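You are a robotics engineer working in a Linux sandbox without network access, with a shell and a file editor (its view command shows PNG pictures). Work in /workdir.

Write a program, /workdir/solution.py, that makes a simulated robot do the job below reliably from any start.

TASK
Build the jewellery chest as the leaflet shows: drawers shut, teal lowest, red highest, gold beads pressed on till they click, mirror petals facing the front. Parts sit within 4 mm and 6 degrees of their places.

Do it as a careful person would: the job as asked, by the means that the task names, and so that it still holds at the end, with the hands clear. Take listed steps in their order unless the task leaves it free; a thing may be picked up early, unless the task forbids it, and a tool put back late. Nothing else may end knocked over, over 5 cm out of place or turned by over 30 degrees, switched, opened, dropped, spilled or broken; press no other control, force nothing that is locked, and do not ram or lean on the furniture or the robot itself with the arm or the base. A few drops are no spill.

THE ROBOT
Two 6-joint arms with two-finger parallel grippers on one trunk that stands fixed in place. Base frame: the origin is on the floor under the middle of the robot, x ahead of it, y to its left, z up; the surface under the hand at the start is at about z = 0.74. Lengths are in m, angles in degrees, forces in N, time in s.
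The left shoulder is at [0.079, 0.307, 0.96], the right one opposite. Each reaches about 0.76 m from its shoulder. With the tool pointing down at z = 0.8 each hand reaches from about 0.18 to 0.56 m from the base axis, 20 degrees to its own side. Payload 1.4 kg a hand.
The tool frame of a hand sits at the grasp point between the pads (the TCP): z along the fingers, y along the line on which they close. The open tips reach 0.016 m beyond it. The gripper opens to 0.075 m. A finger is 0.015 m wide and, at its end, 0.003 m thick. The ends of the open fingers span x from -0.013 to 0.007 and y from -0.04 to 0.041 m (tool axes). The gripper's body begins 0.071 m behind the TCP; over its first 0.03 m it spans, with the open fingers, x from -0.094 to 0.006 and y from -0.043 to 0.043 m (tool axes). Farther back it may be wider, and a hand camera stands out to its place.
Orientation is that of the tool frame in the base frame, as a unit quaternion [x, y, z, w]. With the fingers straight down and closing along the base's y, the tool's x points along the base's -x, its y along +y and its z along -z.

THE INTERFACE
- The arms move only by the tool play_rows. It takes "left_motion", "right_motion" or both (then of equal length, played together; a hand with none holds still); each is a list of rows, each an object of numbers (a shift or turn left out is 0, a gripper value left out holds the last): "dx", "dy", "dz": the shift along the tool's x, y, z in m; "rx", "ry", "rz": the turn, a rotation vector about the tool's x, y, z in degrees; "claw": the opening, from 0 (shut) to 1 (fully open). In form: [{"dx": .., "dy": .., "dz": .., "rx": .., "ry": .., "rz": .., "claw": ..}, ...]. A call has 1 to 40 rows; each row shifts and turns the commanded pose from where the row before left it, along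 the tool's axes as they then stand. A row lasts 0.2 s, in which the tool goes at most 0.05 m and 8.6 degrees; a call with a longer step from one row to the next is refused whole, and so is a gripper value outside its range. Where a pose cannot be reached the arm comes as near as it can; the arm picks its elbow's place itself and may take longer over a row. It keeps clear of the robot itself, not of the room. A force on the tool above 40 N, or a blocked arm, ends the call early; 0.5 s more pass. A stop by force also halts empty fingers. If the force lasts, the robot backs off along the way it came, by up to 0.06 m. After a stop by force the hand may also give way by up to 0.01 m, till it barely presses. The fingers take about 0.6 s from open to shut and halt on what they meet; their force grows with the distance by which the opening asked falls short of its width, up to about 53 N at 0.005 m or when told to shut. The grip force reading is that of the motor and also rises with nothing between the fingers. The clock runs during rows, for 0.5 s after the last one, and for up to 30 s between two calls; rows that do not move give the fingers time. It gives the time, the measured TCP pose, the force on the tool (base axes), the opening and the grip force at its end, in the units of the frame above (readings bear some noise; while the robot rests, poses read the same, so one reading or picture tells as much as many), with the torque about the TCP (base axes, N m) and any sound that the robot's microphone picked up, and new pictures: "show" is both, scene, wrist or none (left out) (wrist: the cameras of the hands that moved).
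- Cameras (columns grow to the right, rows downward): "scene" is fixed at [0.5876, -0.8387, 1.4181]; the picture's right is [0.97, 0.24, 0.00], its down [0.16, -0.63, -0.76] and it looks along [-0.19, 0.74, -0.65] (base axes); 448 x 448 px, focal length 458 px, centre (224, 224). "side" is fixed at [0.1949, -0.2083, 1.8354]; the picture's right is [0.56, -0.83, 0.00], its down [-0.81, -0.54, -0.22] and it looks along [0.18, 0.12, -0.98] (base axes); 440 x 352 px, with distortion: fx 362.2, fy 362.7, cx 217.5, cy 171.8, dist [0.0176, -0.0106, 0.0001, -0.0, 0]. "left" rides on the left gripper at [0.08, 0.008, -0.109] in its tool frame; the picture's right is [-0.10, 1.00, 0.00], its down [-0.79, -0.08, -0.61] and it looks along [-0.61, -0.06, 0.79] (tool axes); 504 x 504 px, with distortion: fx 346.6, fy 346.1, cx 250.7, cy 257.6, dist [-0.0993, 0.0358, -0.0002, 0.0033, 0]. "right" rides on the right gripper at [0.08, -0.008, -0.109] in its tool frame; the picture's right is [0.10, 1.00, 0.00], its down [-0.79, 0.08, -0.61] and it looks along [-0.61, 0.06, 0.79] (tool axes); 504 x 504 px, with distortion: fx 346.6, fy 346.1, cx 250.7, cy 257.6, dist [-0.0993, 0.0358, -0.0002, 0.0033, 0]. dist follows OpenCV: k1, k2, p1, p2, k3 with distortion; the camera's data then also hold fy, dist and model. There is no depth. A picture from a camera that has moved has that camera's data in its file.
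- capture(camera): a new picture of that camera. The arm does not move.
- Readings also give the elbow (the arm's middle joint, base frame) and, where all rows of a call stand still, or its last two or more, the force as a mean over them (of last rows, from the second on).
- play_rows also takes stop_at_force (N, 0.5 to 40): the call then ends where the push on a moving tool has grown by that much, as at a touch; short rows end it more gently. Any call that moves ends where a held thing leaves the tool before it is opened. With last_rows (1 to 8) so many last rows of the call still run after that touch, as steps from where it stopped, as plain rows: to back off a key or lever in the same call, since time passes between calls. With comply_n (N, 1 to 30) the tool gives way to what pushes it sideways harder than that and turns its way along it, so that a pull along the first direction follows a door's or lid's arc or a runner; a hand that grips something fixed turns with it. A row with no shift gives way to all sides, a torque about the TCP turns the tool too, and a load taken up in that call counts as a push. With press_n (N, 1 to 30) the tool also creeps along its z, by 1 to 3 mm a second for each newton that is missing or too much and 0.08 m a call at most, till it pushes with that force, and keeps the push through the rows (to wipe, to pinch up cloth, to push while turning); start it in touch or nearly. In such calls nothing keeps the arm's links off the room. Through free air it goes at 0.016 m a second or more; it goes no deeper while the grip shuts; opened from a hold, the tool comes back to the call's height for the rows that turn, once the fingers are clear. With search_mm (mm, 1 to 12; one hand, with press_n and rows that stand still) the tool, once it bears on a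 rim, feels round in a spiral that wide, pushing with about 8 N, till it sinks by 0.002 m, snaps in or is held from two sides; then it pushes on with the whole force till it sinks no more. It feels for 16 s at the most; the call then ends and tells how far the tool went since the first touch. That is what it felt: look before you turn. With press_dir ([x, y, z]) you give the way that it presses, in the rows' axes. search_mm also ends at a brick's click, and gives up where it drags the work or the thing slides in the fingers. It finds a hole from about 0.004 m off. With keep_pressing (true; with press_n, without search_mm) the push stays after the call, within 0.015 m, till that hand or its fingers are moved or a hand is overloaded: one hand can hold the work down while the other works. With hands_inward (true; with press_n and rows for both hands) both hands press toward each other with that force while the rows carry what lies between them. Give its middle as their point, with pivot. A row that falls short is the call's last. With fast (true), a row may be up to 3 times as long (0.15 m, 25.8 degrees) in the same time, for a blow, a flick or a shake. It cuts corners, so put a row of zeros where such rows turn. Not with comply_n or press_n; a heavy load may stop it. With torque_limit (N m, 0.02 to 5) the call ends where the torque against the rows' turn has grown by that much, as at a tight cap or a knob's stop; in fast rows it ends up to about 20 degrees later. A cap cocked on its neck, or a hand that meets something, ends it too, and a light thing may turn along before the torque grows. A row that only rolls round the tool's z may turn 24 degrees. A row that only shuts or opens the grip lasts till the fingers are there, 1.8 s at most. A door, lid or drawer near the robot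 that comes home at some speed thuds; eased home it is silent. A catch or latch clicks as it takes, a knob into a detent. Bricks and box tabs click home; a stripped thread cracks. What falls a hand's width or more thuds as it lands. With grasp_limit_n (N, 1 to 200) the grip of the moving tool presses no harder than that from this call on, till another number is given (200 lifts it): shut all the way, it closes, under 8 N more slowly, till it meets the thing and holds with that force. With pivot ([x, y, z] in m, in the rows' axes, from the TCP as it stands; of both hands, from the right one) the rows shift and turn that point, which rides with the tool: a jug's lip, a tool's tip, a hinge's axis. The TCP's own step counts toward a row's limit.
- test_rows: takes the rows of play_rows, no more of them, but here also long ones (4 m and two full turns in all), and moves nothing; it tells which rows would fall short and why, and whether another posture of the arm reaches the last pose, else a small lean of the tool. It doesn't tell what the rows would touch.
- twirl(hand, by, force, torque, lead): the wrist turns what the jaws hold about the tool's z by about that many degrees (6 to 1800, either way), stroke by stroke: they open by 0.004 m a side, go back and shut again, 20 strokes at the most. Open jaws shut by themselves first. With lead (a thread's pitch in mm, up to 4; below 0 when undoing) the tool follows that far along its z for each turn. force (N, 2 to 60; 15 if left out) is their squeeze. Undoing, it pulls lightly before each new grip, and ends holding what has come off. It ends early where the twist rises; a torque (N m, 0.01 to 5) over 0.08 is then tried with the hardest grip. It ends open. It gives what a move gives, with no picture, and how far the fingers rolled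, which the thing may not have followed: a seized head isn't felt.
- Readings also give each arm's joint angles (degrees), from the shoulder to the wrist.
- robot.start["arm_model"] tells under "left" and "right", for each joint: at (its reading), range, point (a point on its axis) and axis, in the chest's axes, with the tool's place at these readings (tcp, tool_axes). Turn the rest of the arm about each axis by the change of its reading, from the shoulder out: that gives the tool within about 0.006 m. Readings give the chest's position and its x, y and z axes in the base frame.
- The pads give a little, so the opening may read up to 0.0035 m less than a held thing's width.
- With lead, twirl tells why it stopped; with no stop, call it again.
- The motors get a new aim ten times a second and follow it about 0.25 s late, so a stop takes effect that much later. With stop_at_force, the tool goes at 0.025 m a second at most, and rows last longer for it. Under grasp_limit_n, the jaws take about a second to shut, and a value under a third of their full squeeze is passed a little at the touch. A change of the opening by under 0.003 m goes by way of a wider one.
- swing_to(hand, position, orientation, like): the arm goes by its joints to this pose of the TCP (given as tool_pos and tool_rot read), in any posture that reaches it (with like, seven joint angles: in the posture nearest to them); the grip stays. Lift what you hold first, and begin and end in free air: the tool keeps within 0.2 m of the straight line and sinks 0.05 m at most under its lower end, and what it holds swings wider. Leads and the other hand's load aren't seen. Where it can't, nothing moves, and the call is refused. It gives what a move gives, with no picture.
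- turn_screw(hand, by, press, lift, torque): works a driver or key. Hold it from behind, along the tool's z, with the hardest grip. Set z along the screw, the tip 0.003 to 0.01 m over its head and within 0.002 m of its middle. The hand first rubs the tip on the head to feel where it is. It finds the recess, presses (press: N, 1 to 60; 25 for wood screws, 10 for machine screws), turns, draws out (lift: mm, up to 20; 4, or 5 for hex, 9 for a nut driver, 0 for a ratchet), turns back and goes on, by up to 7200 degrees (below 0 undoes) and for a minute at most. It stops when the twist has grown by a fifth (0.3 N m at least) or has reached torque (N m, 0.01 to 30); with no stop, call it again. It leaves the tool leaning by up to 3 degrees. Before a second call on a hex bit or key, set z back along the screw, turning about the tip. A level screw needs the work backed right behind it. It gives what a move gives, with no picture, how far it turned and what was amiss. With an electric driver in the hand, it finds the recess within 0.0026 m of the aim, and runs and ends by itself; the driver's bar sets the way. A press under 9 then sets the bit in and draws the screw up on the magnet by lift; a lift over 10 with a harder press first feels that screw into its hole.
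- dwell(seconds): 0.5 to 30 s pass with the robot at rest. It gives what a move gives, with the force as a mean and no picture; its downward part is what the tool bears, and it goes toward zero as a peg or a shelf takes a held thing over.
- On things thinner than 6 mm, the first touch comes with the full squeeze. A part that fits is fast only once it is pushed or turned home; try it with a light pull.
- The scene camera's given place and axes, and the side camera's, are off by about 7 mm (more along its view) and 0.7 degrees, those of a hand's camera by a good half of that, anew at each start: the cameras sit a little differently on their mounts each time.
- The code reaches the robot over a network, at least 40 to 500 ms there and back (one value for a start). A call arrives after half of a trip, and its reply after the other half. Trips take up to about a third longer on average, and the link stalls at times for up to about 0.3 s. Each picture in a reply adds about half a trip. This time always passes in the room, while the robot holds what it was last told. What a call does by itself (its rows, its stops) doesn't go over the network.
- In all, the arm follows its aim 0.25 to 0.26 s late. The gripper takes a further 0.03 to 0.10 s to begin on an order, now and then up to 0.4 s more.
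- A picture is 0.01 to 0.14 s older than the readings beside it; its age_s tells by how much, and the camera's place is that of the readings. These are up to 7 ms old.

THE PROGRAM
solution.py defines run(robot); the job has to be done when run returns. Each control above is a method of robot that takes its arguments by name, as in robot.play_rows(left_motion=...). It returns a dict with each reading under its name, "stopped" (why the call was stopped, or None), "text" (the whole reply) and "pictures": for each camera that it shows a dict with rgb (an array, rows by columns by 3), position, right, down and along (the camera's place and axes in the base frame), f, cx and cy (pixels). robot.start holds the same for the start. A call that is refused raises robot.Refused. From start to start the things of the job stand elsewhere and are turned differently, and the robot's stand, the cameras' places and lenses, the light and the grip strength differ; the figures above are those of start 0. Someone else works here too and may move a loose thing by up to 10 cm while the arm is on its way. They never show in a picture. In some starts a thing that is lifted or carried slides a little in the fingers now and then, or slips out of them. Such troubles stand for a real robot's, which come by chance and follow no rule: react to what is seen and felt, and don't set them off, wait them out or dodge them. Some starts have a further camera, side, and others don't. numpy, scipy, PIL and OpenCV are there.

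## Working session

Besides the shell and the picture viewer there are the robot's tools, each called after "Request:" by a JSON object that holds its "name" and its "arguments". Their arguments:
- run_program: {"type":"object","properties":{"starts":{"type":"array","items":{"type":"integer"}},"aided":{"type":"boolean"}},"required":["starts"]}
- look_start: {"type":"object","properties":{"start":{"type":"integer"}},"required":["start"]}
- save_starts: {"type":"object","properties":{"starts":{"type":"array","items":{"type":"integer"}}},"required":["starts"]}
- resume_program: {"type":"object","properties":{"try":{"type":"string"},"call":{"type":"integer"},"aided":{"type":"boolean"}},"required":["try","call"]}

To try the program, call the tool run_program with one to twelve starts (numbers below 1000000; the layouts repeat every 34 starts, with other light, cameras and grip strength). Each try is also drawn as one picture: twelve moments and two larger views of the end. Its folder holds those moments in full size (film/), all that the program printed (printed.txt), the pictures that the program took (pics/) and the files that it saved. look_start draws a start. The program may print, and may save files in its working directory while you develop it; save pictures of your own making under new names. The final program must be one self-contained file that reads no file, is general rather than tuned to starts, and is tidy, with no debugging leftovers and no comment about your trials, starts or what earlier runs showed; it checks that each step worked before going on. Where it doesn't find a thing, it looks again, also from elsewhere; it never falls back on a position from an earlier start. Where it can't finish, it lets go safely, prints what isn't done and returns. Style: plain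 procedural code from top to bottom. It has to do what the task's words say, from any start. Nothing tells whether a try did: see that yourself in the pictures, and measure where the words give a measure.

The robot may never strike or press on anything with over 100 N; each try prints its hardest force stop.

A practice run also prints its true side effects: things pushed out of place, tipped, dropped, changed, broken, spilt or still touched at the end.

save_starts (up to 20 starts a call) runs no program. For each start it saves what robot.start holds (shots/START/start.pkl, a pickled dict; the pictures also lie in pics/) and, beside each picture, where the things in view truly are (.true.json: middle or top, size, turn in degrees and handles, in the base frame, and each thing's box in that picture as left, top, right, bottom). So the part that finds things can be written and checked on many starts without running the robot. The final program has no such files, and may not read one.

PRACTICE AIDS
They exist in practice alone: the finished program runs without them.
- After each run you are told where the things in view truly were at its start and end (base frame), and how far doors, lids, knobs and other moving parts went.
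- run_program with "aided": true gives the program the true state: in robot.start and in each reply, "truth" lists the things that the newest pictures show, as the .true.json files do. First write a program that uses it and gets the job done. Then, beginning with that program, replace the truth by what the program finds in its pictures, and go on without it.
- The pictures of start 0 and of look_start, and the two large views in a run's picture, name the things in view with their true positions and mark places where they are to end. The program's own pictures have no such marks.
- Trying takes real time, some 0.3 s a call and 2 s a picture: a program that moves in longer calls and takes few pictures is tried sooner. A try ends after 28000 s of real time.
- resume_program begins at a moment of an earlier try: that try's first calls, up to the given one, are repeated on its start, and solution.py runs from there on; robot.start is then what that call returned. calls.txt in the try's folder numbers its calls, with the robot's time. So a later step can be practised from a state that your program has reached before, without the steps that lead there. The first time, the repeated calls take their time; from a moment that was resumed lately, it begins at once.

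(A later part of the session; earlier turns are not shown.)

```bash
cd /workdir && cat src/f_move.py src/b_arm.py
```

```text
# ---------------------------------------------------------------- the state of the work

def new_world(robot):
    """A part's pose is in the work frame, or in the tool frame of the hand that holds it.

    A part that is "known" is kept clear of; it is "sure" once it has been seen there."""
    world = {"robot": robot, "chance": np.random.default_rng(0), "snapped": False, "watcher": None,
             "arms": {hand: new_arm(robot.start, hand) for hand in HANDS},
             "parts": {name: {"kind": kind, "shape": SHAPES[kind], "pose": part_pose(place, yaw), "holder": None,
                              "known": name in LAYOUT, "sure": name in ("jig", "plinth"), "fallen": False, "tried": []}
                       for name, (kind, place, yaw) in {**LAYOUT, **STREWN}.items()}}
    note(world, robot.start)
    for arm in world["arms"].values():
        arm.update(aim=arm["q"], stray=True, bias=np.zeros(6), local=np.eye(4), board=pose((500, 0, 748)))
    return world


def note(world, reply):
    world["reply"] = reply
    on, off = (reply.get("text", "").rfind(sound) for sound in ("snap", "pop"))
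    if on != off:
        world["snapped"] = on > off
    for hand, arm in world["arms"].items():
        arm["q"], arm["gap"] = joints_for(arm["foot"], read_pose(reply, hand)), 1000 * reply[hand + "_finger_gap"]
    return reply


def tool_at(arm, q=None):
    """The tool's true pose in the work frame at joint angles as read, by default the present ones."""
    q = arm["q"] if q is None else q
    return forward(arm["local"] @ true_base(arm), q + bend_of(arm, q))[0]


def joints_to(arm, T):
    """The joint readings at which the tool truly is at T."""
    q = joints_for(arm["local"] @ true_base(arm), T)
    return q - bend_of(arm, q - bend_of(arm, q))


def joint_margin(arm, q):
    """Degrees to the nearest joint limit, by the readings or truly."""
    return np.min([np.minimum(each - LIMITS[:, 0], LIMITS[:, 1] - each).min(-1) for each in (q, q + bend_of(arm, q))], 0)


def pose_of(world, name):
    part = world["parts"][name]
    return part["pose"] if part["holder"] is None else tool_at(world["arms"][part["holder"]]) @ part["pose"]


def held_by(world, hand):
    return [name for name, part in world["parts"].items() if part["holder"] == hand]


def part_bodies(world, but=()):
    return [(part["shape"], pose_of(world, name)) for name, part in world["parts"].items() if part["known"] and name not in but]


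def between_arms(world):
    return np.mean([true_base(arm)[:3, 3] for arm in world["arms"].values()], 0)


def obstacles(world, but=()):
    return [(TABLE, np.eye(4)), (TRUNK, pose(between_arms(world)))] + part_bodies(world, but)


def hand_bodies(T, gap):
    return [(PALM, T)] + [(FINGERS[side], T @ pose(Y * side * gap / 2)) for side in (-1, 1)] + [(MOUNT, T)]


def arm_bodies(arm, q=None, gap=None, as_read=False):
    q = arm["q"] if q is None else q
    tool, links = forward(arm["foot"], q) if as_read else forward(arm["local"] @ true_base(arm), q + bend_of(arm, q))
    return hand_bodies(tool, arm["gap"] if gap is None else gap) + [(FOREARM, links[..., 2, :, :]), (WRIST, links[..., 3, :, :])]


def skin_of(bodies, stride=1):
    return np.concatenate([apply(T, shape["skin"][::stride]) for shape, T in bodies], -2)


def guarded(arm, q, enough, stride):
    """How far these postures are from where the robot's own guard, going by the readings, keeps the hand off its trunk."""
    tool, trunk = forward(arm["foot"], q)[0], [(TRUNK, pose(arm["foot"][:3, 3] * (1, 0, 1)))]
    return np.min([clearance(apply(tool, shape["skin"][::2 * stride]), trunk, enough + margin).min(-1) - margin
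                   for shape, margin in ((PALM, 18), (MOUNT, 8))], 0)


def room(arm, q, gap, bodies, load=(), enough=30, stride=1):
    """How clear of the bodies the arm and its load stay, for each of these postures; a stride makes it a quick guess."""
    own = arm_bodies(arm, q, gap)
    tool, corners = own[0][1], np.vstack([apply(T, shape["corners"]) for shape, T in bodies])[::stride]
    spare = [clearance(skin_of(own + [(shape, tool @ T) for shape, T in load], stride), bodies, enough).min(-1),
             clearance(apply(inverse(tool), corners), hand_bodies(np.eye(4), gap) + list(load), enough).min(-1)]
    return np.min(spare + [guarded(arm, q, enough, stride) for shape, _ in bodies if shape is TRUNK], 0)


def leeway(arm, q, other, other_q, enough=30, stride=1):
    """How far these postures are from where the robot's own guard, going by the readings, parts the arms."""
    own, others = arm_bodies(arm, q, as_read=True), arm_bodies(other, other_q, as_read=True)
    return np.minimum(clearance(skin_of(own, stride), others[4:], enough + 15).min(-1),
                      clearance(skin_of(own[4:], stride), others[:3], enough + 15).min(-1)) - 15


def free_room(world, hand, q, gap, **fineness):
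    """How clear of everything, the other arm included, this arm and what it holds stay."""
    arm, other, held = world["arms"][hand], world["arms"][OTHER[hand]], held_by(world, hand)
    load = [(world["parts"][name]["shape"], world["parts"][name]["pose"]) for name in held]
    return np.minimum(room(arm, q, gap, obstacles(world, held) + arm_bodies(other), load, **fineness),
                      leeway(arm, q, other, other["q"], **fineness))


# ---------------------------------------------------------------- moving

# By this much each joint's command has to lead before the joint follows.  An arm's "aim" is its
# command in joint angles, and its "bias" the lead that it needs besides, against its weight.
FRICTION = np.array([0.2, 0.5, 0.6, 0.6, 0.4, 0.4])


def paced(arm, corners, speed):
    """Joint angles row by row along a path in joint space, easing in and out; speed in mm a row, for all legs or for each."""
    dense = np.vstack([np.linspace(a, b, 12, endpoint=False) for a, b in zip(corners[:-1], corners[1:])] + [corners[-1]])
    poses = forward(arm["foot"], dense)[0]
    steps = difference(poses[1:], poses[:-1])
    spans = np.maximum(length(steps[:, :3]), 5.5 * length(steps[:, 3:])).reshape(-1, 12)
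    rows = np.r_[0, np.cumsum(spans / np.reshape(speed, (-1, 1)) + 1e-9)]
    count = int(np.ceil(rows[-1])) + (2 if rows[-1] > 2 else 0)
    shares = np.cumsum(np.minimum(np.minimum(np.arange(count), np.arange(count)[::-1]) + 1, 3))
    return np.stack([np.interp(shares / shares[-1] * rows[-1], rows, column) for column in dense.T], 1)


def play(world, hand, aims, claw=None, **options):
    """Commands these joint angles, one a row.  Tells whether all rows were played."""
    arm = world["arms"][hand]
    for first in range(0, len(aims), 40):
        chunk = np.array(aims[first:first + 40])
        poses = forward(arm["foot"], np.vstack([arm["aim"], chunk]))[0]
        rows = [dict(zip(("dx", "dy", "dz", "rx", "ry", "rz"), map(float, np.r_[step[:3, 3] / 1000, turn_of(step)])))
                for step in inverse(poses[:-1]) @ poses[1:]]
        if claw is not None:
            rows[0]["claw"] = float(np.clip(claw / 75, 0, 1))
        try:
            reply = note(world, world["robot"].play_rows(**{hand + "_motion": rows}, **options))
        except world["robot"].Refused:
            return False
        if reply["stopped"] or "short by" in reply["text"]:
            arm["aim"], arm["stray"] = arm["q"] + (0 if "measured one" in reply["text"] else arm["bias"]), True
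            return False
        arm["aim"] = chunk[-1]
    return True


def set_claw(world, hand, gap):
    play(world, hand, [world["arms"][hand]["aim"]] * 3, gap)


def resync(world, hand):
    """Sets the commanded pose anew to where the hand is; for free air only."""
    arm = world["arms"][hand]
    T = forward(arm["foot"], arm["q"])[0]
    try:
        reply = world["robot"].swing_to(hand=hand, position=(T[:3, 3] / 1000).tolist(), like=world["reply"][hand + "_joint angles"],
                                        orientation=Rotation.from_matrix(T[:3, :3]).as_quat().tolist())
    except world["robot"].Refused:
        return
    arm["aim"], arm["stray"] = arm["q"], False
    note(world, reply)


def glide(world, hand, T, speed=10):
    """Moves the tool straight to T, leading each joint by its friction."""
    arm = world["arms"][hand]
    way = joints_to(arm, nudged(tool_at(arm), np.linspace(0, 1, 7)[:, None] * difference(T, tool_at(arm))))
    lead = arm["bias"] + FRICTION * np.clip(np.diff(way, axis=0) / 0.02, -1, 1)
    return play(world, hand, paced(arm, np.vstack([arm["aim"], way[0] + lead[0], way[1:] + lead]), speed))


def stroke(world, hand, T, way, back, beyond=0.0):
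    """Draws back from T and comes forward along the way, so that each joint stops from a known side."""
    arm = world["arms"][hand]
    start, end = joints_to(arm, shifted(T, np.outer([-back, beyond], way)))
    lead = FRICTION * np.where(end - start > -0.02, 1, -1)
    drawn = paced(arm, np.array([arm["aim"], start + arm["bias"] - 1.8 * lead]), 14)
    forth = np.linspace(start, end, 2 + int((back + beyond) / 6)) + arm["bias"] + lead
    return play(world, hand, np.vstack([drawn, drawn[-1], forth]))


def arrive(world, hand, T, way, back, within):
    """Strokes up to T until the tool stops that near it, learning the arm's bias meanwhile.  Backs off if blocked."""
    arm = world["arms"][hand]
    bias = arm["bias"]
    for gain, blocked in ((1.0, 15), (0.7, 7), (0.6, 6), (0.5, 6), (0.5, 6)):
        if not stroke(world, hand, T, way, back):
            return False
        miss = difference(tool_at(arm), T)
        if length(miss[:3]) > blocked:
            arm["bias"] = 0.7 * bias
            glide(world, hand, shifted(tool_at(arm), -back * way))
            return False
        close = length(miss[:3]) < within and length(miss[3:]) < 0.8
        arm["bias"] = arm["bias"] + (0.5 if close else gain) * np.clip(joints_to(arm, T) - arm["q"], -2, 2)
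        if close:
            break
    return length(miss[:3]) < 2 * within + 1


def within_limits(q):
    return np.clip(q, LIMITS[:, 0] + 5, LIMITS[:, 1] - 5)


def way_out(world, hand, q, gap):
    """Postures that lead from this one, in short steps, away from what is near."""
    arm, way, spare = world["arms"][hand], [q], free_room(world, hand, q[None], gap, enough=70, stride=2)[0]
    while spare < 55 and len(way) < 8:
        shifts = max(20, 0.8 * spare) * unit(world["chance"].normal(size=(30, 3)) + 0.3 * Z)
        tried = within_limits(joints_to(arm, shifted(tool_at(arm, way[-1]), shifts)))
        found = free_room(world, hand, tried, gap, enough=70, stride=3)
        best = np.argmax(found + 0.15 * shifts[:, 2])
        if found[best] < spare - 3:
            break
        way, spare = way + [tried[best]], found[best]
    return np.array(way)


def detour(world, hand, ends, gap):
    """Corners of a way between two postures that keeps well clear of things."""
    out, back = (way_out(world, hand, q, gap) for q in ends)
    sizes = np.linspace(0, 40, 36)
    swerves = sizes[:, None] * (world["chance"].normal(size=(36, 6)) * (0.3, 0.5, 0.6, 0.6, 0.3, 0.3) + (0, -0.8, 0.2, 0.4, 0, 0))
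    middles = within_limits(np.linspace(out[-1], back[-1], 6)[[1, 4], None] + swerves)
    ways = np.vstack([np.linspace(out[-1], middles[0], 6)[1:], np.linspace(*middles, 10)[1:-1], np.linspace(middles[1], back[-1], 6)[:-1]])
    best = np.argmax(free_room(world, hand, ways, gap, enough=55, stride=7).min(0) - sizes / 3)
    return np.vstack([out, middles[:, best], back[::-1]])


def travel(world, hand, goal, claw=None):
    """Takes the arm through free air to these joint angles, the more slowly the nearer it comes to things."""
    arm = world["arms"][hand]
    gap, ends = max(arm["gap"], claw or 0), np.array([arm["q"], goal])
    for wanted, growth in ((45, 0.3), (30, 0.15), (25, 0.1), (18, 0.05), (12, 0.03), (10, 0.02)):
        way = np.vstack([ends[0], paced(arm, ends if wanted > 40 else detour(world, hand, ends, gap), 14)])
        spare = free_room(world, hand, way, gap, enough=75, stride=2)
        from_ends = length(tool_at(arm, way)[:, None, :3, 3] - tool_at(arm, ends)[:, :3, 3])
        at_ends = spare[[0, -1]] - np.clip(0.35 * spare[[0, -1]], 1.5, 6)
        if (spare > np.minimum(wanted, (at_ends + growth * from_ends).min(1))).all():
            break
    else:
        return False
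    if arm["stray"] and spare[0] > 15:
        resync(world, hand)
    arm["local"] = np.eye(4)
    speed = np.clip(ndimage.minimum_filter1d(spare, 3)[1:] / 1.7 - 2, 6, 42)
    rows = paced(arm, np.vstack([arm["aim"], way[1:] + arm["bias"]]), speed)
    return play(world, hand, np.vstack([rows, rows[-1]]), claw)


def park(world, hand):
    rest = np.array([20 if hand == "left" else -20, -15, 0, 75, 0, 0.0])
    return np.abs(world["arms"][hand]["q"] - rest).max() < 4 or travel(world, hand, rest)


def make_way(world, hand, postures):
    """Parks the other arm unless it is well out of this one's way to the postures."""
    arm, other = world["arms"][hand], world["arms"][OTHER[hand]]
    way = np.vstack([np.linspace(arm["q"], postures[0], 9), postures])
    load = [(world["parts"][name]["shape"], world["parts"][name]["pose"]) for name in held_by(world, hand)]
    spare = np.minimum(room(arm, way, 75, arm_bodies(other), load, 50, 2), leeway(arm, way, other, other["q"], 50, 2))
    return (spare[:3].min() > spare[0] - 3 and spare[3:].min() > 45) or park(world, OTHER[hand])


# ---------------------------------------------------------------- the arms and their errors

# Joint angles count from the posture with the upper arm upright and the forearm and the fingers
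# pointing ahead.  LINKS leads from each joint to the next in that posture, and last to the TCP.
AXES = np.array([Z, Y, Y, Y, Z, X])
LINKS = np.array([[20, 0, 0], [0, 0, 264], [245, 0, 60], [74, 0, 0], [0, 0, 0], [166.3, 0, -44]])
TOOL = turn(Y * 90)
# The elbow is kept well bent: nearly straight, it is not where its reading says.
LIMITS = np.array([[-140, 140], [-88, 118], [-54, 85], [-88, 88], [-88, 88], [-118, 118]])
STRAIGHT_ELBOW = -76.2

# What is learnt about an arm from its camera's pictures, with its spread before the first one:
# joint offsets, sag per N m, place and tilt of the arm's base, and the camera's seat on the hand.
OFFSET, SAG, BASE, SEAT = slice(0, 6), slice(6, 12), slice(12, 18), slice(18, 24)
USUAL_ERROR = np.r_[np.zeros(6), 0, 0.04, 0.08, 0.3, 1.0, 0, np.zeros(12)]
ERROR_SPREAD = np.r_[0.7, 0.8, 0.8, 3.5, 2, 3, 0.001, 0.04, 0.06, 0.3, 0.5, 0.001,
                     80, 100, 8, 0.5, 1.0, 1.5, 4, 4, 4, 0.4, 0.4, 0.4]


def new_arm(start, hand):
    chest = pose(1000 * np.array(start["chest position"]), np.array(start["chest axes"], float).T)
    foot = apply(chest, 1000 * np.array(start["arm_model"][hand]["point"][0]) * [1, 1, 0])
    reading = read_pose(start, hand)
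    return {"name": hand, "foot": pose(foot, turn(turn_of(chest))), "board": np.eye(4),
            "camera": inverse(reading) @ given_pose(start["pictures"][hand]),
            "error": USUAL_ERROR.copy(), "usual": USUAL_ERROR.copy(), "doubt": np.diag(ERROR_SPREAD ** 2),
            "spread": ERROR_SPREAD.copy(), "sightings": []}


def read_pose(reply, hand):
    return pose(1000 * np.array(reply[hand + "_tool_pos"]), Rotation.from_quat(reply[hand + "_tool_rot"]).as_matrix())


def given_pose(picture):
    axes = np.array([picture["right"], picture["down"], picture["along"]], float).T
    return pose(1000 * np.array(picture["position"], float), turn(turn_of(axes)))


def forward(base, q):
    """Tool pose at joint angles q, and the pose of each link with its origin in its joint."""
    turns, T, links = pose(R=turn(np.asarray(q)[..., None] * AXES)), base, []
    for i in range(6):
        links.append(T @ turns[..., i, :, :])
        T = links[-1] @ pose(LINKS[i])
    return T @ pose(R=TOOL), np.stack(links, -3)


def joints_for(base, T):
    """Joint angles for a tool pose.  Beyond reach the elbow's angle goes on past straight."""
    T = inverse(base) @ T @ pose(R=TOOL.T) @ pose(-LINKS[5])
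    x, y, z = np.moveaxis(T[..., :3, 3], -1, 0)
    swivel = np.degrees(np.arctan2(y, x))
    R = turn(-swivel[..., None] * Z) @ T[..., :3, :3]
    dip, side = np.arctan2(-R[..., 2, 0], R[..., 0, 0]), np.arcsin(np.clip(R[..., 1, 0], -1, 1))
    roll = np.arctan2(-R[..., 1, 2], R[..., 1, 1])
    out, up = np.hypot(x, y) - LINKS[0, 0] - LINKS[3, 0] * np.cos(dip), z + LINKS[3, 0] * np.sin(dip)
    upper, fore = length(LINKS[1]), length(LINKS[2])
    cosine = (out ** 2 + up ** 2 - upper ** 2 - fore ** 2) / (2 * upper * fore)
    bend = np.arccos(np.clip(cosine, -1, 1))
    shoulder = np.degrees(np.arctan2(out, up) - np.arctan2(fore * np.sin(bend), upper + fore * np.cos(bend)))
    elbow = np.degrees(bend) + STRAIGHT_ELBOW
    return np.stack([swivel, shoulder, elbow - 100 * np.maximum(cosine - 1, 0), np.degrees(dip) - shoulder - elbow,
                     np.degrees(side), np.degrees(roll)], -1)


def gravity_torques(q):
    tool, links = forward(np.eye(4), q)
    points, axes = links[..., :3, 3], (links[..., :3, :3] @ AXES[..., None])[..., 0]
    shares = np.array([[0, .5, .5, 0, 0, 0], [0, 0, .5, .5, 0, 0], [0, 0, 0, .3, .7, 0], [0, 0, 0, 0, 0, 1]])
    centres = np.concatenate([shares @ points, apply(tool, [[-40, 0, -90]])], -2)
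    borne = np.triu(np.ones((6, 5)), -1) * 9.81 * np.array([1.3, 1.0, 0.4, 0.4, 0.6])
    return (axes * cross(borne @ centres - borne.sum(1)[:, None] * points, -Z)).sum(-1) / 1000


def true_base(arm):
    return inverse(arm["board"]) @ nudged(arm["foot"], arm["error"][BASE])


def bend_of(arm, q):
    """How far the joints truly are from their readings."""
    return arm["error"][OFFSET] + arm["error"][SAG] * gravity_torques(q)


def camera_seat(arm):
    return nudged(np.eye(4), arm["error"][SEAT]) @ arm["camera"]


def twists(points, axes, at):
    """Shift of the point `at` and turn, per degree about each of the axes (as columns)."""
    return np.vstack([np.radians(cross(axes, at - points)).T, axes.T])


def true_camera(arm, q):
    """The camera's pose in the work frame at joint angles as read, and its slopes by the errors."""
    base = true_base(arm)
    tool, links = forward(base, q + bend_of(arm, q))
    camera = tool @ camera_seat(arm)
    by_joint = twists(links[:, :3, 3], (links[:, :3, :3] @ AXES[..., None])[..., 0], camera[:3, 3])
    outer = inverse(arm["board"])[:3, :3]
    by_base, by_seat = (np.hstack([np.vstack([R, 0 * R]), twists(T[None, :3, 3], R.T, camera[:3, 3])])
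                        for T, R in ((base, outer), (tool, tool[:3, :3])))
    return camera, np.hstack([by_joint, by_joint * gravity_torques(q), by_base, by_seat])


def learn_errors(arm):
    """Fits the arm's errors to all sightings: camera poses found on the board, with their weights."""
    for _ in range(4):
        H = np.diag(arm["spread"] ** -2.0)
        g = H @ (arm["usual"] - arm["error"])
        for q, seen, weight in arm["sightings"]:
            camera, A = true_camera(arm, q)
            miss = difference(seen, camera)
            trust = 1 / (1 + miss @ weight @ miss / 30) if len(arm["sightings"]) > 4 else 1
            H, g = H + trust * A.T @ weight @ A, g + trust * A.T @ weight @ miss
        step = np.linalg.solve(H, g)
        arm["error"] = arm["error"] + step
        if np.abs(step).max() < 0.2:
            break
    arm["doubt"] = np.linalg.inv(H)
```

```bash
cd /workdir && cat src/g_look.py src/h_fit.py src/i_find.py src/j_survey.py
```

```text
# ---------------------------------------------------------------- looking

LOCAL_DOUBT = np.diag([0.8, 0.8, 0.5, 0.1, 0.1, 0.15]) ** 2


def add_tones(world, view, ground):
    """How like each of the kit's colours each pixel is, judged against the colour of the board."""
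    if ground is not None:
        world[view["camera"] + " ground"] = ground
    tone = view["log"] - world.get(view["camera"] + " ground", np.median(view["log"], (0, 1))).astype(np.float32)
    light, warm, green = tone.mean(2), tone[..., 0] - tone[..., 2], tone[..., 1] - tone[..., ::2].mean(2)
    plain = ramp(np.abs(green - 0.03), 0.17, 0.11)
    card, grey = plain * ramp(warm, 0.28, 0.42), plain * ramp(light + 2.5 * warm, 0.12, 0.32) * ramp(warm, 0.42, 0.28)
    view["like"] = {"card": card, "marble": grey, "faced": card + grey,
                    "white": ramp(light, 0.15, 0.4) * ramp(warm, 0.5, 0.35),
                    "gold": ramp(warm, 0.65, 0.82) * ramp(green, 0.08, 0.17),
                    "teal": ramp(green - warm, 0.18, 0.32) * ramp(green, 0.05, 0.11),
                    "purple": ramp(green, -0.09, -0.18) * ramp(warm, 0.35, 0.2),
                    "red": ramp(green, -0.1, -0.2) * ramp(warm, 0.25, 0.4)}


def ramp(values, low, high):
    return np.clip((values - low) / (high - low), 0, 1)


def silhouette(view, bodies):
    """A picture that is 1 where the bodies show."""
    image = np.zeros(view["rgb"].shape[:2], np.float32)
    for shape, T in bodies:
        for piece in shape["pieces"]:
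            corners = apply(T, piece)
            if ((corners - view["pose"][:3, 3]) @ view["pose"][:3, 2]).min() > 5:
                outline = cv2.convexHull(np.rint(8 * pixels_of(view, corners).clip(-3000, 3000)).astype(np.int32))
                cv2.fillConvexPoly(image, outline, 1, shift=3)
    return image


def whole_squares(view, spread):
    """The shift of the camera by whole squares that puts the plinth and its jig where they show."""
    white, wood = view["like"]["white"], view["like"]["card"]
    plinth, jig = (SHAPES[name]["faces"][SHAPES[name]["faces"][:, 1, 2] > 0.9, 0] for name in ("plinth", "jig"))
    around = np.array([[x, y, 0] for x in range(-95, 100, 6) for y in range(-100, 101, 6) if abs(x + 3) > 78 or abs(y) > 80], float)
    reach = np.arange(-np.ceil(3 * spread / GRID), np.ceil(3 * spread / GRID) + 1) * GRID
    shifts = np.array([[x, y, 0] for x in reach for y in reach])
    free = 1 - silhouette(view, view["hand"])
    scores = np.zeros(len(shifts))
    for points, image in ((plinth, white), (jig[np.abs(jig[:, 1]) < 80], wood), (around, 1 - np.maximum(white, wood))):
        pixels = pixels_of(view, points - shifts[:, None])
        seen = in_picture(view, pixels) * sample(free, pixels)
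        scores += (seen * (2 * sample(image, pixels) - 1)).mean(1)
    second, best = np.argsort(scores)[-2:]
    return shifts[best] if scores[best] > 0.8 and scores[best] > scores[second] + 0.3 else None


def place_view(world, view, T):
    """Takes T for the camera's pose, and with that for the pose of its hand."""
    arm = world["arms"][view["camera"]]
    arm["local"] = T @ inverse(true_camera(arm, arm["q"])[0])
    view.update(pose=T, hand=hand_bodies(tool_at(arm), arm["gap"])[:3])


def screens_in(world, view, but=()):
    return view["hand"] + arm_bodies(world["arms"][OTHER[view["camera"]]]) + part_bodies(world, but)


def look(world, hand):
    """A picture from this hand, placed by the board's grid; what that shows corrects the arm's model."""
    arm = world["arms"][hand]
    view = new_view(world["robot"].capture(camera=hand)["pictures"][hand])
    camera, A = true_camera(arm, arm["q"])
    view.update(camera=hand, placed=False, doubt=A @ arm["doubt"] @ A.T + LOCAL_DOUBT)
    place_view(world, view, arm["local"] @ camera)
    spread = np.sqrt(np.diag(view["doubt"]))
    pixels, normals = pale_lines(view)
    rays, eye = rays_of(view, pixels) @ view["pose"][:3, :3].T, view["pose"][:3, 3]
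    spots = eye + rays * eye[2] / np.maximum(-rays[:, 2:], 0.01)
    keep = (np.abs(spots[:, :2] - (-48, 0)) < (155, 405) + 2 * spread[:2]).all(1)
    keep[keep] = ~hidden(spots[keep], eye, screens_in(world, view) if spread[:2].max() < 10 else view["hand"], 1.0)
    pixels, normals = pixels[keep], normals[keep]
    found = grid_fit(view, pixels, normals, view["pose"], (max(2, spread[2]), max(0.4, spread[3:].max())))
    add_tones(world, view, np.median(sample(view["log"], pixels + 3.5 * normals), 0) if found else None)
    if found and spread[:2].max() > 4:
        place_view(world, view, found[0])
        shift = whole_squares(view, spread[:2].max())
        found = None if shift is None else (shifted(found[0], shift), found[1])
        place_view(world, view, camera)
    if found:
        seen, weight = found[0], found[1] / 4 + 1e-6 * np.eye(6)
        view["miss"] = miss = difference(seen, camera)
        if miss @ np.linalg.solve(np.linalg.inv(weight) + view["doubt"], miss) < 120:
            arm["sightings"].append((arm["q"], seen, np.linalg.inv(np.linalg.inv(weight) + LOCAL_DOUBT)))
            learn_errors(arm)
            view.update(placed=True, doubt=np.linalg.inv(weight + np.linalg.inv(view["doubt"])))
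            place_view(world, view, nudged(camera, view["doubt"] @ weight @ miss))
    return view


def viewpoint(world, hand, targets, heading=None, steep=55, distance=190, but=(), wanted=22, athwart=np.zeros(3), along=None):
    """Joint angles from which this hand's camera sees each group of points, as nearly as wished.

    It may be wished to look athwart one direction and along another, either way."""
    arm, targets = world["arms"][hand], np.array(targets, float, ndmin=3)
    middle, base = targets.mean((0, 1)), true_base(arm)[:3, 3]
    natural = np.degrees(np.arctan2(middle[1] - base[1], middle[0] - base[0]))
    azimuth, elevation, far, aside, above = world["chance"].uniform((-110, 0, 0, -25, 0), (110, 88, 0.8, 25, 26), (6000, 5)).T
    azimuth, towards = natural + azimuth, (turn((natural + azimuth)[:, None] * Z) @ turn(elevation[:, None] * Y))[..., 0]
    tools = pose(R=turn((azimuth + aside)[:, None] * Z) @ turn((elevation - above - 52)[:, None] * Y) @ tool_pose((0, 0, 0))[:3, :3])
    eyes = middle - distance * np.exp(far)[:, None] * towards
    tools = shifted(tools, eyes - (tools @ arm["camera"])[:, :3, 3])
    q, seen = joints_to(arm, tools), apply(inverse(tools @ arm["camera"])[:, None], targets)
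    across, down = np.moveaxis(seen[..., :2] / seen[..., 2:], -1, 0)
    in_view = (np.abs(across) < np.where(down < -0.13, 0.68, 0.24)) & (down > -0.68) & (down < 0.4)
    cost = (abs(azimuth - (natural if heading is None else heading)) / 40 + abs(elevation - steep) / 25 + 4 * far + abs(above - 14) / 30
            + 6 * (towards @ athwart) ** 2 + np.maximum(12 - joint_margin(arm, q), 0) / 8)
    if along is not None:
        cost += 8 * np.maximum(0.7 - np.abs(towards @ along), 0)
    least = cost + 10 * (1 - in_view.mean(2)).sum(1)
    usable = np.nonzero(joint_margin(arm, q) > 2)[0]
    usable, screens = usable[np.argsort(least[usable])][:800], part_bodies(world, but) + arm_bodies(world["arms"][OTHER[hand]])
    best = np.inf, None
    for batch in np.split(usable, range(100, len(usable), 100)):
        if len(batch) == 0 or least[batch[0]] > best[0] - 3 * len(targets):
            break
        for i in batch[free_room(world, hand, q[batch], 75, enough=wanted + 5, stride=7) > wanted + 2][:30]:
            shows = in_view[i] & ~hidden(targets.reshape(-1, 3), eyes[i], screens, -0.5).reshape(in_view[i].shape)
            total = cost[i] + 10 * (1 - shows.mean(1)).sum()
            if total < best[0] and free_room(world, hand, q[[i]], 75)[0] > wanted:
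                best = total, q[i]
    return best[1]


def outline_near(world, names, spot):
    """Some points on these parts' edges, mostly near the spot."""
    points = np.vstack([apply(pose_of(world, name), world["parts"][name]["shape"]["edges"][:, 0]) for name in names])
    near = np.exp(-length(points - spot) / 30)
    return world["chance"].choice(points, 30, p=near / near.sum())


def look_at(world, hand, targets, **wishes):
    goal = viewpoint(world, hand, targets, **wishes)
    return look(world, hand) if goal is not None and travel(world, hand, goal, claw=75) else None


# ---------------------------------------------------------------- fitting shapes to pictures

# A pose's score is the share of its edges on contrast, plus this much for the right colours
# next to them, less this much for each squared standard deviation from where it was expected.
COLOUR_WEIGHT, DOUBT_WEIGHT = 0.5, 0.005


def strength(change):
    """The size of a change in the logarithms of red, green and blue; that of hue counts more."""
    light = change.mean(-1)
    return np.sqrt(light ** 2 + 3 * ((change - light[..., None]) ** 2).sum(-1))


def edge_evidence(view, shape, T, pivot, screens, steps):
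    """For each point on the shape's visible edges: how a nudge about the pivot moves it across the
    edge, and at the given steps (pixels) across, the picture's contrast and how well the colours next to it fit."""
    eye, edges = view["pose"][:3, 3], shape["edges"] @ T[:3, :3].T
    points = edges[:, 0] + T[:3, 3]
    facing = (edges[:, 2:] * unit(eye - points)[:, None]).sum(2) > 0.02
    use = (facing[:, 0] != facing[:, 1]) | (facing.all(1) & ((edges[:, 2] * edges[:, 3]).sum(1) < 0.65))
    use &= in_picture(view, pixels_of(view, points), 5) & ((points - eye) @ view["pose"][:3, 2] > 25)
    use[use] = ~(hidden(points[use], eye, [(shape, T)], -0.2) | hidden(points[use], eye, screens, 1.2))
    points, edges, facing, colours = points[use], edges[use], facing[use], shape["edge colours"][use]
    pixels = pixels_of(view, points)
    slopes = np.stack([pixels_of(view, points + 0.1 * axis) - pixels for axis in (X, Y, Z)], 2) / 0.1
    along = (slopes @ edges[:, 1, :, None])[..., 0]
    long_enough = length(along) > 0.25 * np.abs(slopes).max((1, 2))
    along = unit(along + 1e-9)
    across = along[:, ::-1] * [-1, 1]
    by_shift = (across[:, None] @ slopes)[:, 0]
    A = np.c_[by_shift, np.radians(cross(points - pivot, by_shift))]
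    line = pixels[:, None] + steps[:, None] * across[:, None]
    tones = np.array([[sample(view["log"], line + (a * across + b * along)[:, None]) for b in (-2, 0, 2)] for a in (-0.7, 0.7)])
    contrast = np.maximum(strength((tones[1] - tones[0]).mean(0)) - 0.25 * strength((tones[:, 2] - tones[:, 0]).mean(0)), 0)
    fitting = np.zeros_like(contrast)
    for k in (0, 1):
        inward = (unit(cross(cross(edges[:, 3 - k], edges[:, 2 + k]), edges[:, 2 + k])) * by_shift).sum(1)
        inside, outside = (line + (offset[:, None] * across)[:, None] for offset in (np.clip(2 * inward, -2, 2), -2 * np.sign(inward)))
        for colour in set(colours[:, k]) & set(view.get("like", ())):
            rows = (colours[:, k] == colour) & facing[:, k]
            within, beyond = (sample(view["like"][colour], spots[rows]) for spots in (inside, outside))
            fitting[rows] += np.where(facing[rows, 1 - k, None], within / 2, within - beyond / 2)
    return A[long_enough], contrast[long_enough], fitting[long_enough], pixels[long_enough]


def crests(contrast):
    """Contrast scaled to 0 .. 1 where it peaks across the edge, 0 elsewhere."""
    return (contrast >= ndimage.maximum_filter1d(contrast, 5, axis=1)) * contrast ** 2 / (contrast ** 2 + 0.05 ** 2)


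def shares_of(A, doubt):
    """Weights of the edge points: more for those that alone tell of some nudge."""
    pull = (A @ np.linalg.solve(np.eye(6) + doubt @ A.T @ A * 5 / len(A), doubt) * A).sum(1)
    pull = 1 + np.minimum(pull / pull.mean(), 6)
    return pull / pull.sum()


def rough_steps(A, contrast, fitting, steps, doubt, offset, width):
    """Distinct nudges with high scores, the best first, by a random search that narrows from `width` pixels to one.

    The offset is the nudge already made."""
    chance, peaks, shares = np.random.default_rng(0), crests(contrast), shares_of(A, doubt)
    values, vectors = np.linalg.eigh(doubt)
    root, pitch = vectors * np.sqrt(np.maximum(values, 1e-9)), steps[1] - steps[0]
    A, centre, best = A @ root, np.linalg.solve(root, offset), np.zeros((1, 6))
    for blur in np.geomspace(width, 1, 2 + int(2.3 * np.log(width))):
        span, pull = 1.5 * blur / pitch, A * np.sqrt(shares)[:, None]
        kernel = -(np.arange(-int(span), int(span) + 1) / (span + 0.1)) ** 2
        table = ndimage.grey_dilation(peaks, structure=kernel[None], mode="nearest") + COLOUR_WEIGHT * fitting
        spread = np.linalg.cholesky(np.linalg.inv(np.eye(6) + pull.T @ pull / (1.2 * blur) ** 2))
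        if blur == width and not offset.any():
            spread = 1.2 * np.eye(6)
        tried = np.vstack([best, best[chance.integers(len(best), size=1500)] + chance.normal(size=(1500, 6)) @ spread.T])
        index = np.clip(((tried @ A.T - steps[0]) / pitch + 0.5).astype(int), 0, len(steps) - 1)
        scores = table[np.arange(len(A)), index] @ shares - DOUBT_WEIGHT * ((tried + centre) ** 2).sum(1)
        tried, best = tried[np.argsort(-scores)[:300]], []
        while len(tried) and len(best) < 30:
            best.append(tried[0])
            tried = tried[length((tried - tried[0]) @ pull.T) > (blur / 2 if blur > 1.01 else 2)]
        best = np.array(best)
    return best @ root.T


def settle(evidence, guess, T, doubt, views):
    """From a rough pose to the nearest good one: its score, the pose, and the share of its edges that show."""
    wide, near = np.arange(-14, 14, 0.7), np.arange(-4, 4.1, 0.5)
    for width in (None, 2, 1.5, 1.2):
        A, contrast, fitting = evidence(T, near if width else wide)
        if len(A) < 12:
            return -np.inf, guess, 0.0
        if width is None:
            T = nudged(T, rough_steps(A, contrast, fitting, wide, doubt, difference(T, guess), 2.3)[0])
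            continue
        peaks, rows = crests(contrast), np.arange(len(A))
        index = (peaks * np.sqrt(contrast) * np.exp(-0.5 * (near / width) ** 2))[:, 1:-1].argmax(1) + 1
        before, peak, after = (contrast[rows, index + k] for k in (-1, 0, 1))
        miss = near[index] + 0.5 * np.clip(0.5 * (after - before) / np.maximum(2 * peak - before - after, 1e-6), -1, 1)
        step, offset, peaks = np.zeros(6), difference(T, guess), peaks[rows, index]
        for _ in range(3):
            trust = peaks / (1 + ((miss - A @ step) / (0.5 * width)) ** 2) ** 2 * min(1, 20 * views / len(A)) / 0.5 ** 2
            H = A.T @ (A * trust[:, None])
            step = np.linalg.solve(np.eye(6) + doubt @ H, doubt @ (A.T @ (trust * miss) + H @ offset)) - offset
        T = nudged(T, step)
    shares, miss, offset = shares_of(A, doubt), miss - A @ step, difference(T, guess)
    score = shares @ (peaks * np.maximum(1 - (miss / 2) ** 2, 0) + COLOUR_WEIGHT * fitting[:, len(near) // 2])
    return score - DOUBT_WEIGHT * offset @ np.linalg.pinv(doubt) @ offset, T, shares @ ((np.abs(miss) < 1.2) & (peaks > 0.3))


def fit_bodies(sights, bodies, doubt):
    """Moves the (shape, pose) bodies as one, within the doubt about the first, till their edges meet the pictures'.

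    sights are (view, screening bodies) pairs.  Gives the first body's pose, and the share of the edges that show there."""
    def evidence(T, steps):
        moved = [(shape, T @ inverse(guess) @ each) for shape, each in bodies]
        found = [edge_evidence(view, *body, T[:3, 3], screens + moved[:i] + moved[i + 1:], steps)
                 for view, screens in sights for i, body in enumerate(moved)]
        return [np.vstack(column) for column in zip(*found)][:3]

    guess = bodies[0][1]
    A = evidence(guess, np.zeros(1))[0]
    if len(A) < 12:
        return guess, 0.0
    spread = np.sqrt((A @ doubt * A).sum(1))
    reach = np.clip(4 + 3 * spread.max(), 6, 80)
    steps = np.arange(-reach, reach, 0.7)
    rough = rough_steps(*evidence(guess, steps), steps, doubt, np.zeros(6), max(1.5, 0.45 * spread.mean()))
    return max((settle(evidence, guess, nudged(guess, step), doubt, len(sights)) for step in rough[:3]), key=lambda each: each[0])[1:]


# ---------------------------------------------------------------- finding parts

def spread_doubt(part, shift, height, tilt, spin):
    """A doubt about a part's pose; a bead's turn does not show, so it is left alone."""
    turns = np.array([tilt, tilt, spin]) * (part["kind"] != "bead")
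    return np.diag(np.r_[shift, shift, height, turns] ** 2)


def resting_poses(shape):
    """The poses in which a shape lies steadily on the board."""
    hull, centre, poses = ConvexHull(shape["corners"]), shape["faces"][:, 0].mean(0), []
    for plane in np.unique(hull.equations.round(3) + 0.0, axis=0):
        down, height = unit(plane[:3]), -(plane[:3] @ centre + plane[3])
        R = Rotation.align_vectors([-Z], [down])[0].as_matrix()
        corners = (shape["corners"] - centre) @ R.T
        footing = corners[corners[:, 2] < 1 - height, :2]
        if -ConvexHull(footing, qhull_options="QJ").equations[:, 2].max() > 0.3 * height:
            if all(T[2, :3] @ R[2] < 0.995 for T in poses):
                poses.append(pose(Z * height - R @ centre, R))
    return sorted(poses, key=lambda T: -T[2, 2])


def colour_match(view, shape, poses, free):
    """For each pose: how well the faces' colours show in the picture's free parts, and how much of them is in view."""
    eyes = apply(inverse(poses), view["pose"][None, :3, 3])
    scores, shares = [], []
    for colour in np.unique(shape["face colours"]):
        faces = shape["faces"][shape["face colours"] == colour]
        faces = faces[np.random.default_rng(0).permutation(len(faces))[:90]]
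        facing = np.maximum((unit(eyes - faces[:, 0]) * faces[:, 1]).sum(2), 0) + 1e-6
        if len(poses) == 1:
            facing = facing * ~hidden(faces[:, 0] + 0.3 * faces[:, 1], eyes[0, 0], [(shape, np.eye(4))], 0) + 1e-6
        pixels = pixels_of(view, apply(poses, faces[:, 0]))
        seen = facing * in_picture(view, pixels) * sample(free, pixels)
        scores.append(((seen * sample(view["like"][colour], pixels)).sum(1) + 0.2 * (facing - seen).sum(1)) / facing.sum(1))
        shares.append(seen.sum(1) / facing.sum(1))
    return np.prod(scores, 0) ** (1 / len(scores)), np.mean(shares, 0)


def search(world, view, name, middle):
    """Poses on the board, around the middle, at which the part's colours show; the best first."""
    shape, chance = world["parts"][name]["shape"], np.random.default_rng(0)
    free, size = 1 - silhouette(view, screens_in(world, view, [name])), length(shape["high"] - shape["low"])
    step, yaws = min(size / 6, 14), np.arange(0, 360, 20 if size > 40 else 360)
    x, y, yaw = (each.ravel() for each in np.meshgrid(*[middle[k] + np.arange(-150, 151, step) for k in (0, 1)], yaws))
    places = np.c_[x, y, 0 * x, 0 * x, 0 * x, yaw]
    places = places[(x > -250) & (x < 115) & in_picture(view, pixels_of(view, places[:, :3]))]
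    found = []
    for rest in resting_poses(shape)[:None if world["parts"][name]["fallen"] else 1] if len(places) else []:
        tried = places
        for spread in (1, 0.5, 0.25, 0):
            scores = colour_match(view, shape, nudged(np.eye(4), tried) @ rest, free)[0]
            best = tried[np.argsort(-scores)[:1 + int(20 * spread)]]
            noise = spread * chance.normal(size=(500, 6)) * (step / 2, step / 2, 0, 0, 0, 10)
            tried = np.vstack([best, best[chance.integers(len(best), size=500)] + noise])
        found.append((scores.max(), nudged(np.eye(4), best[0]) @ rest))
    return [T for score, T in sorted(found, key=lambda each: -each[0]) if score > 0.4]


def refit(world, view, name, doubt, T=None, by_colour=True):
    """Fits a free part to the view.  Gives the pose if its edges and colours show there, else None."""
    part, screens = world["parts"][name], screens_in(world, view, [name])
    T, support = fit_bodies([(view, screens)], [(part["shape"], part["pose"] if T is None else T)], doubt)
    colour, share = colour_match(view, part["shape"], T[None], 1 - silhouette(view, screens))
    coloured = colour[0] - 0.2 * (1 - share[0]) > 0.4 * share[0]
    return T if support > (0.45 if coloured else 0.85 if by_colour and share[0] > 0.15 else 0.6) else None


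def recognise(world, view, name, middle):
    """Looks in the view for a part, where it is taken to be or else around the middle."""
    part = world["parts"][name]
    T = refit(world, view, name, spread_doubt(part, 2.5, 1, 1.5, 2)) if part["known"] else None
    for guess in search(world, view, name, middle) if T is None and middle is not None else []:
        T = refit(world, view, name, spread_doubt(part, 4, 1.5, 2.5, 5), guess)
        if T is not None:
            break
    if T is not None:
        part.update(pose=T, known=True, sure=True)
    return T is not None


def find(world, name):
    """Looks for a part where it was last, then ever farther around, from changing sides.  Notes what else shows."""
    part = world["parts"][name]
    last = apply(part["pose"], (part["shape"]["low"] + part["shape"]["high"]) / 2)
    spots = sorted((np.array([x, y, 10.0]) for x in (-140, 20) for y in range(-420, 421, 140)), key=lambda spot: length(spot - last))
    for count, spot in enumerate([last, last] + spots):
        nearer = min(HANDS, key=lambda hand: length(true_base(world["arms"][hand])[:3, 3] - spot))
        for hand in (nearer, OTHER[nearer])[::-1 if count == 1 else 1]:
            view = park(world, OTHER[hand]) and look_at(world, hand, spot, steep=60, distance=260 if count else 230, but=[name])
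            if view:
                break
        if view and recognise(world, view, name, spot):
            for other, each in world["parts"].items():
                place = each["pose"][:3, 3]
                if not (each["sure"] or each["holder"]) and in_picture(view, pixels_of(view, place), 40):
                    recognise(world, view, other, None if each["known"] else place)
            return True
    part["known"] = False
    return False


# ---------------------------------------------------------------- getting one's bearings

def measure_seat(arm, picture):
    """Where the camera sits on the hand, from the open fingertips in its picture."""
    tips = new_shape([piece for side in (-1, 1) for piece in finger_pieces(side, arm["gap"])[:2]], step=1.5)
    tips.update({key: tips[key][tips["edges"][:, 0, 2] > -20] for key in ("edges", "edge colours")})
    view = dict(new_view(picture), pose=arm["camera"])
    T, support = fit_bodies([(view, [])], [(tips, np.eye(4))], np.diag([4.0, 4, 4, 0, 0, 0]) ** 2)
    if support > 0.45:
        arm["usual"][SEAT][:3] = arm["error"][SEAT][:3] = -T[:3, 3]
        arm["spread"][SEAT][:3] = 0.3


def survey(world):
    """Finds the board with each hand's camera, and takes a first measure of each arm's errors."""
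    for hand in HANDS:
        measure_seat(world["arms"][hand], world["robot"].start["pictures"][hand])
        resync(world, hand)
    for hand in ("right", "left"):
        arm, other, side = world["arms"][hand], world["arms"][OTHER[hand]], 1 if hand == "left" else -1
        park(world, OTHER[hand])
        for x, y in ((0, 0), (0, 120 * side), (-60, -100 * side), (60, 0), (-60, 220 * side)):
            if not arm["sightings"]:
                look_at(world, hand, (x, y, 22), steep=55, distance=330)
        if not arm["sightings"]:
            return False
        if not other["sightings"]:
            for k in (12, 13, 17):
                other["usual"][k] = other["error"][k] = arm["error"][k]
            other["spread"][12:14] = 20
            other["doubt"] = np.diag(other["spread"] ** 2)
        look_at(world, hand, (0, 0, 22), heading=-70 * side, steep=55, distance=230)
        look_at(world, hand, (0, 0, 22), heading=0, steep=40, distance=220)
    return True
```

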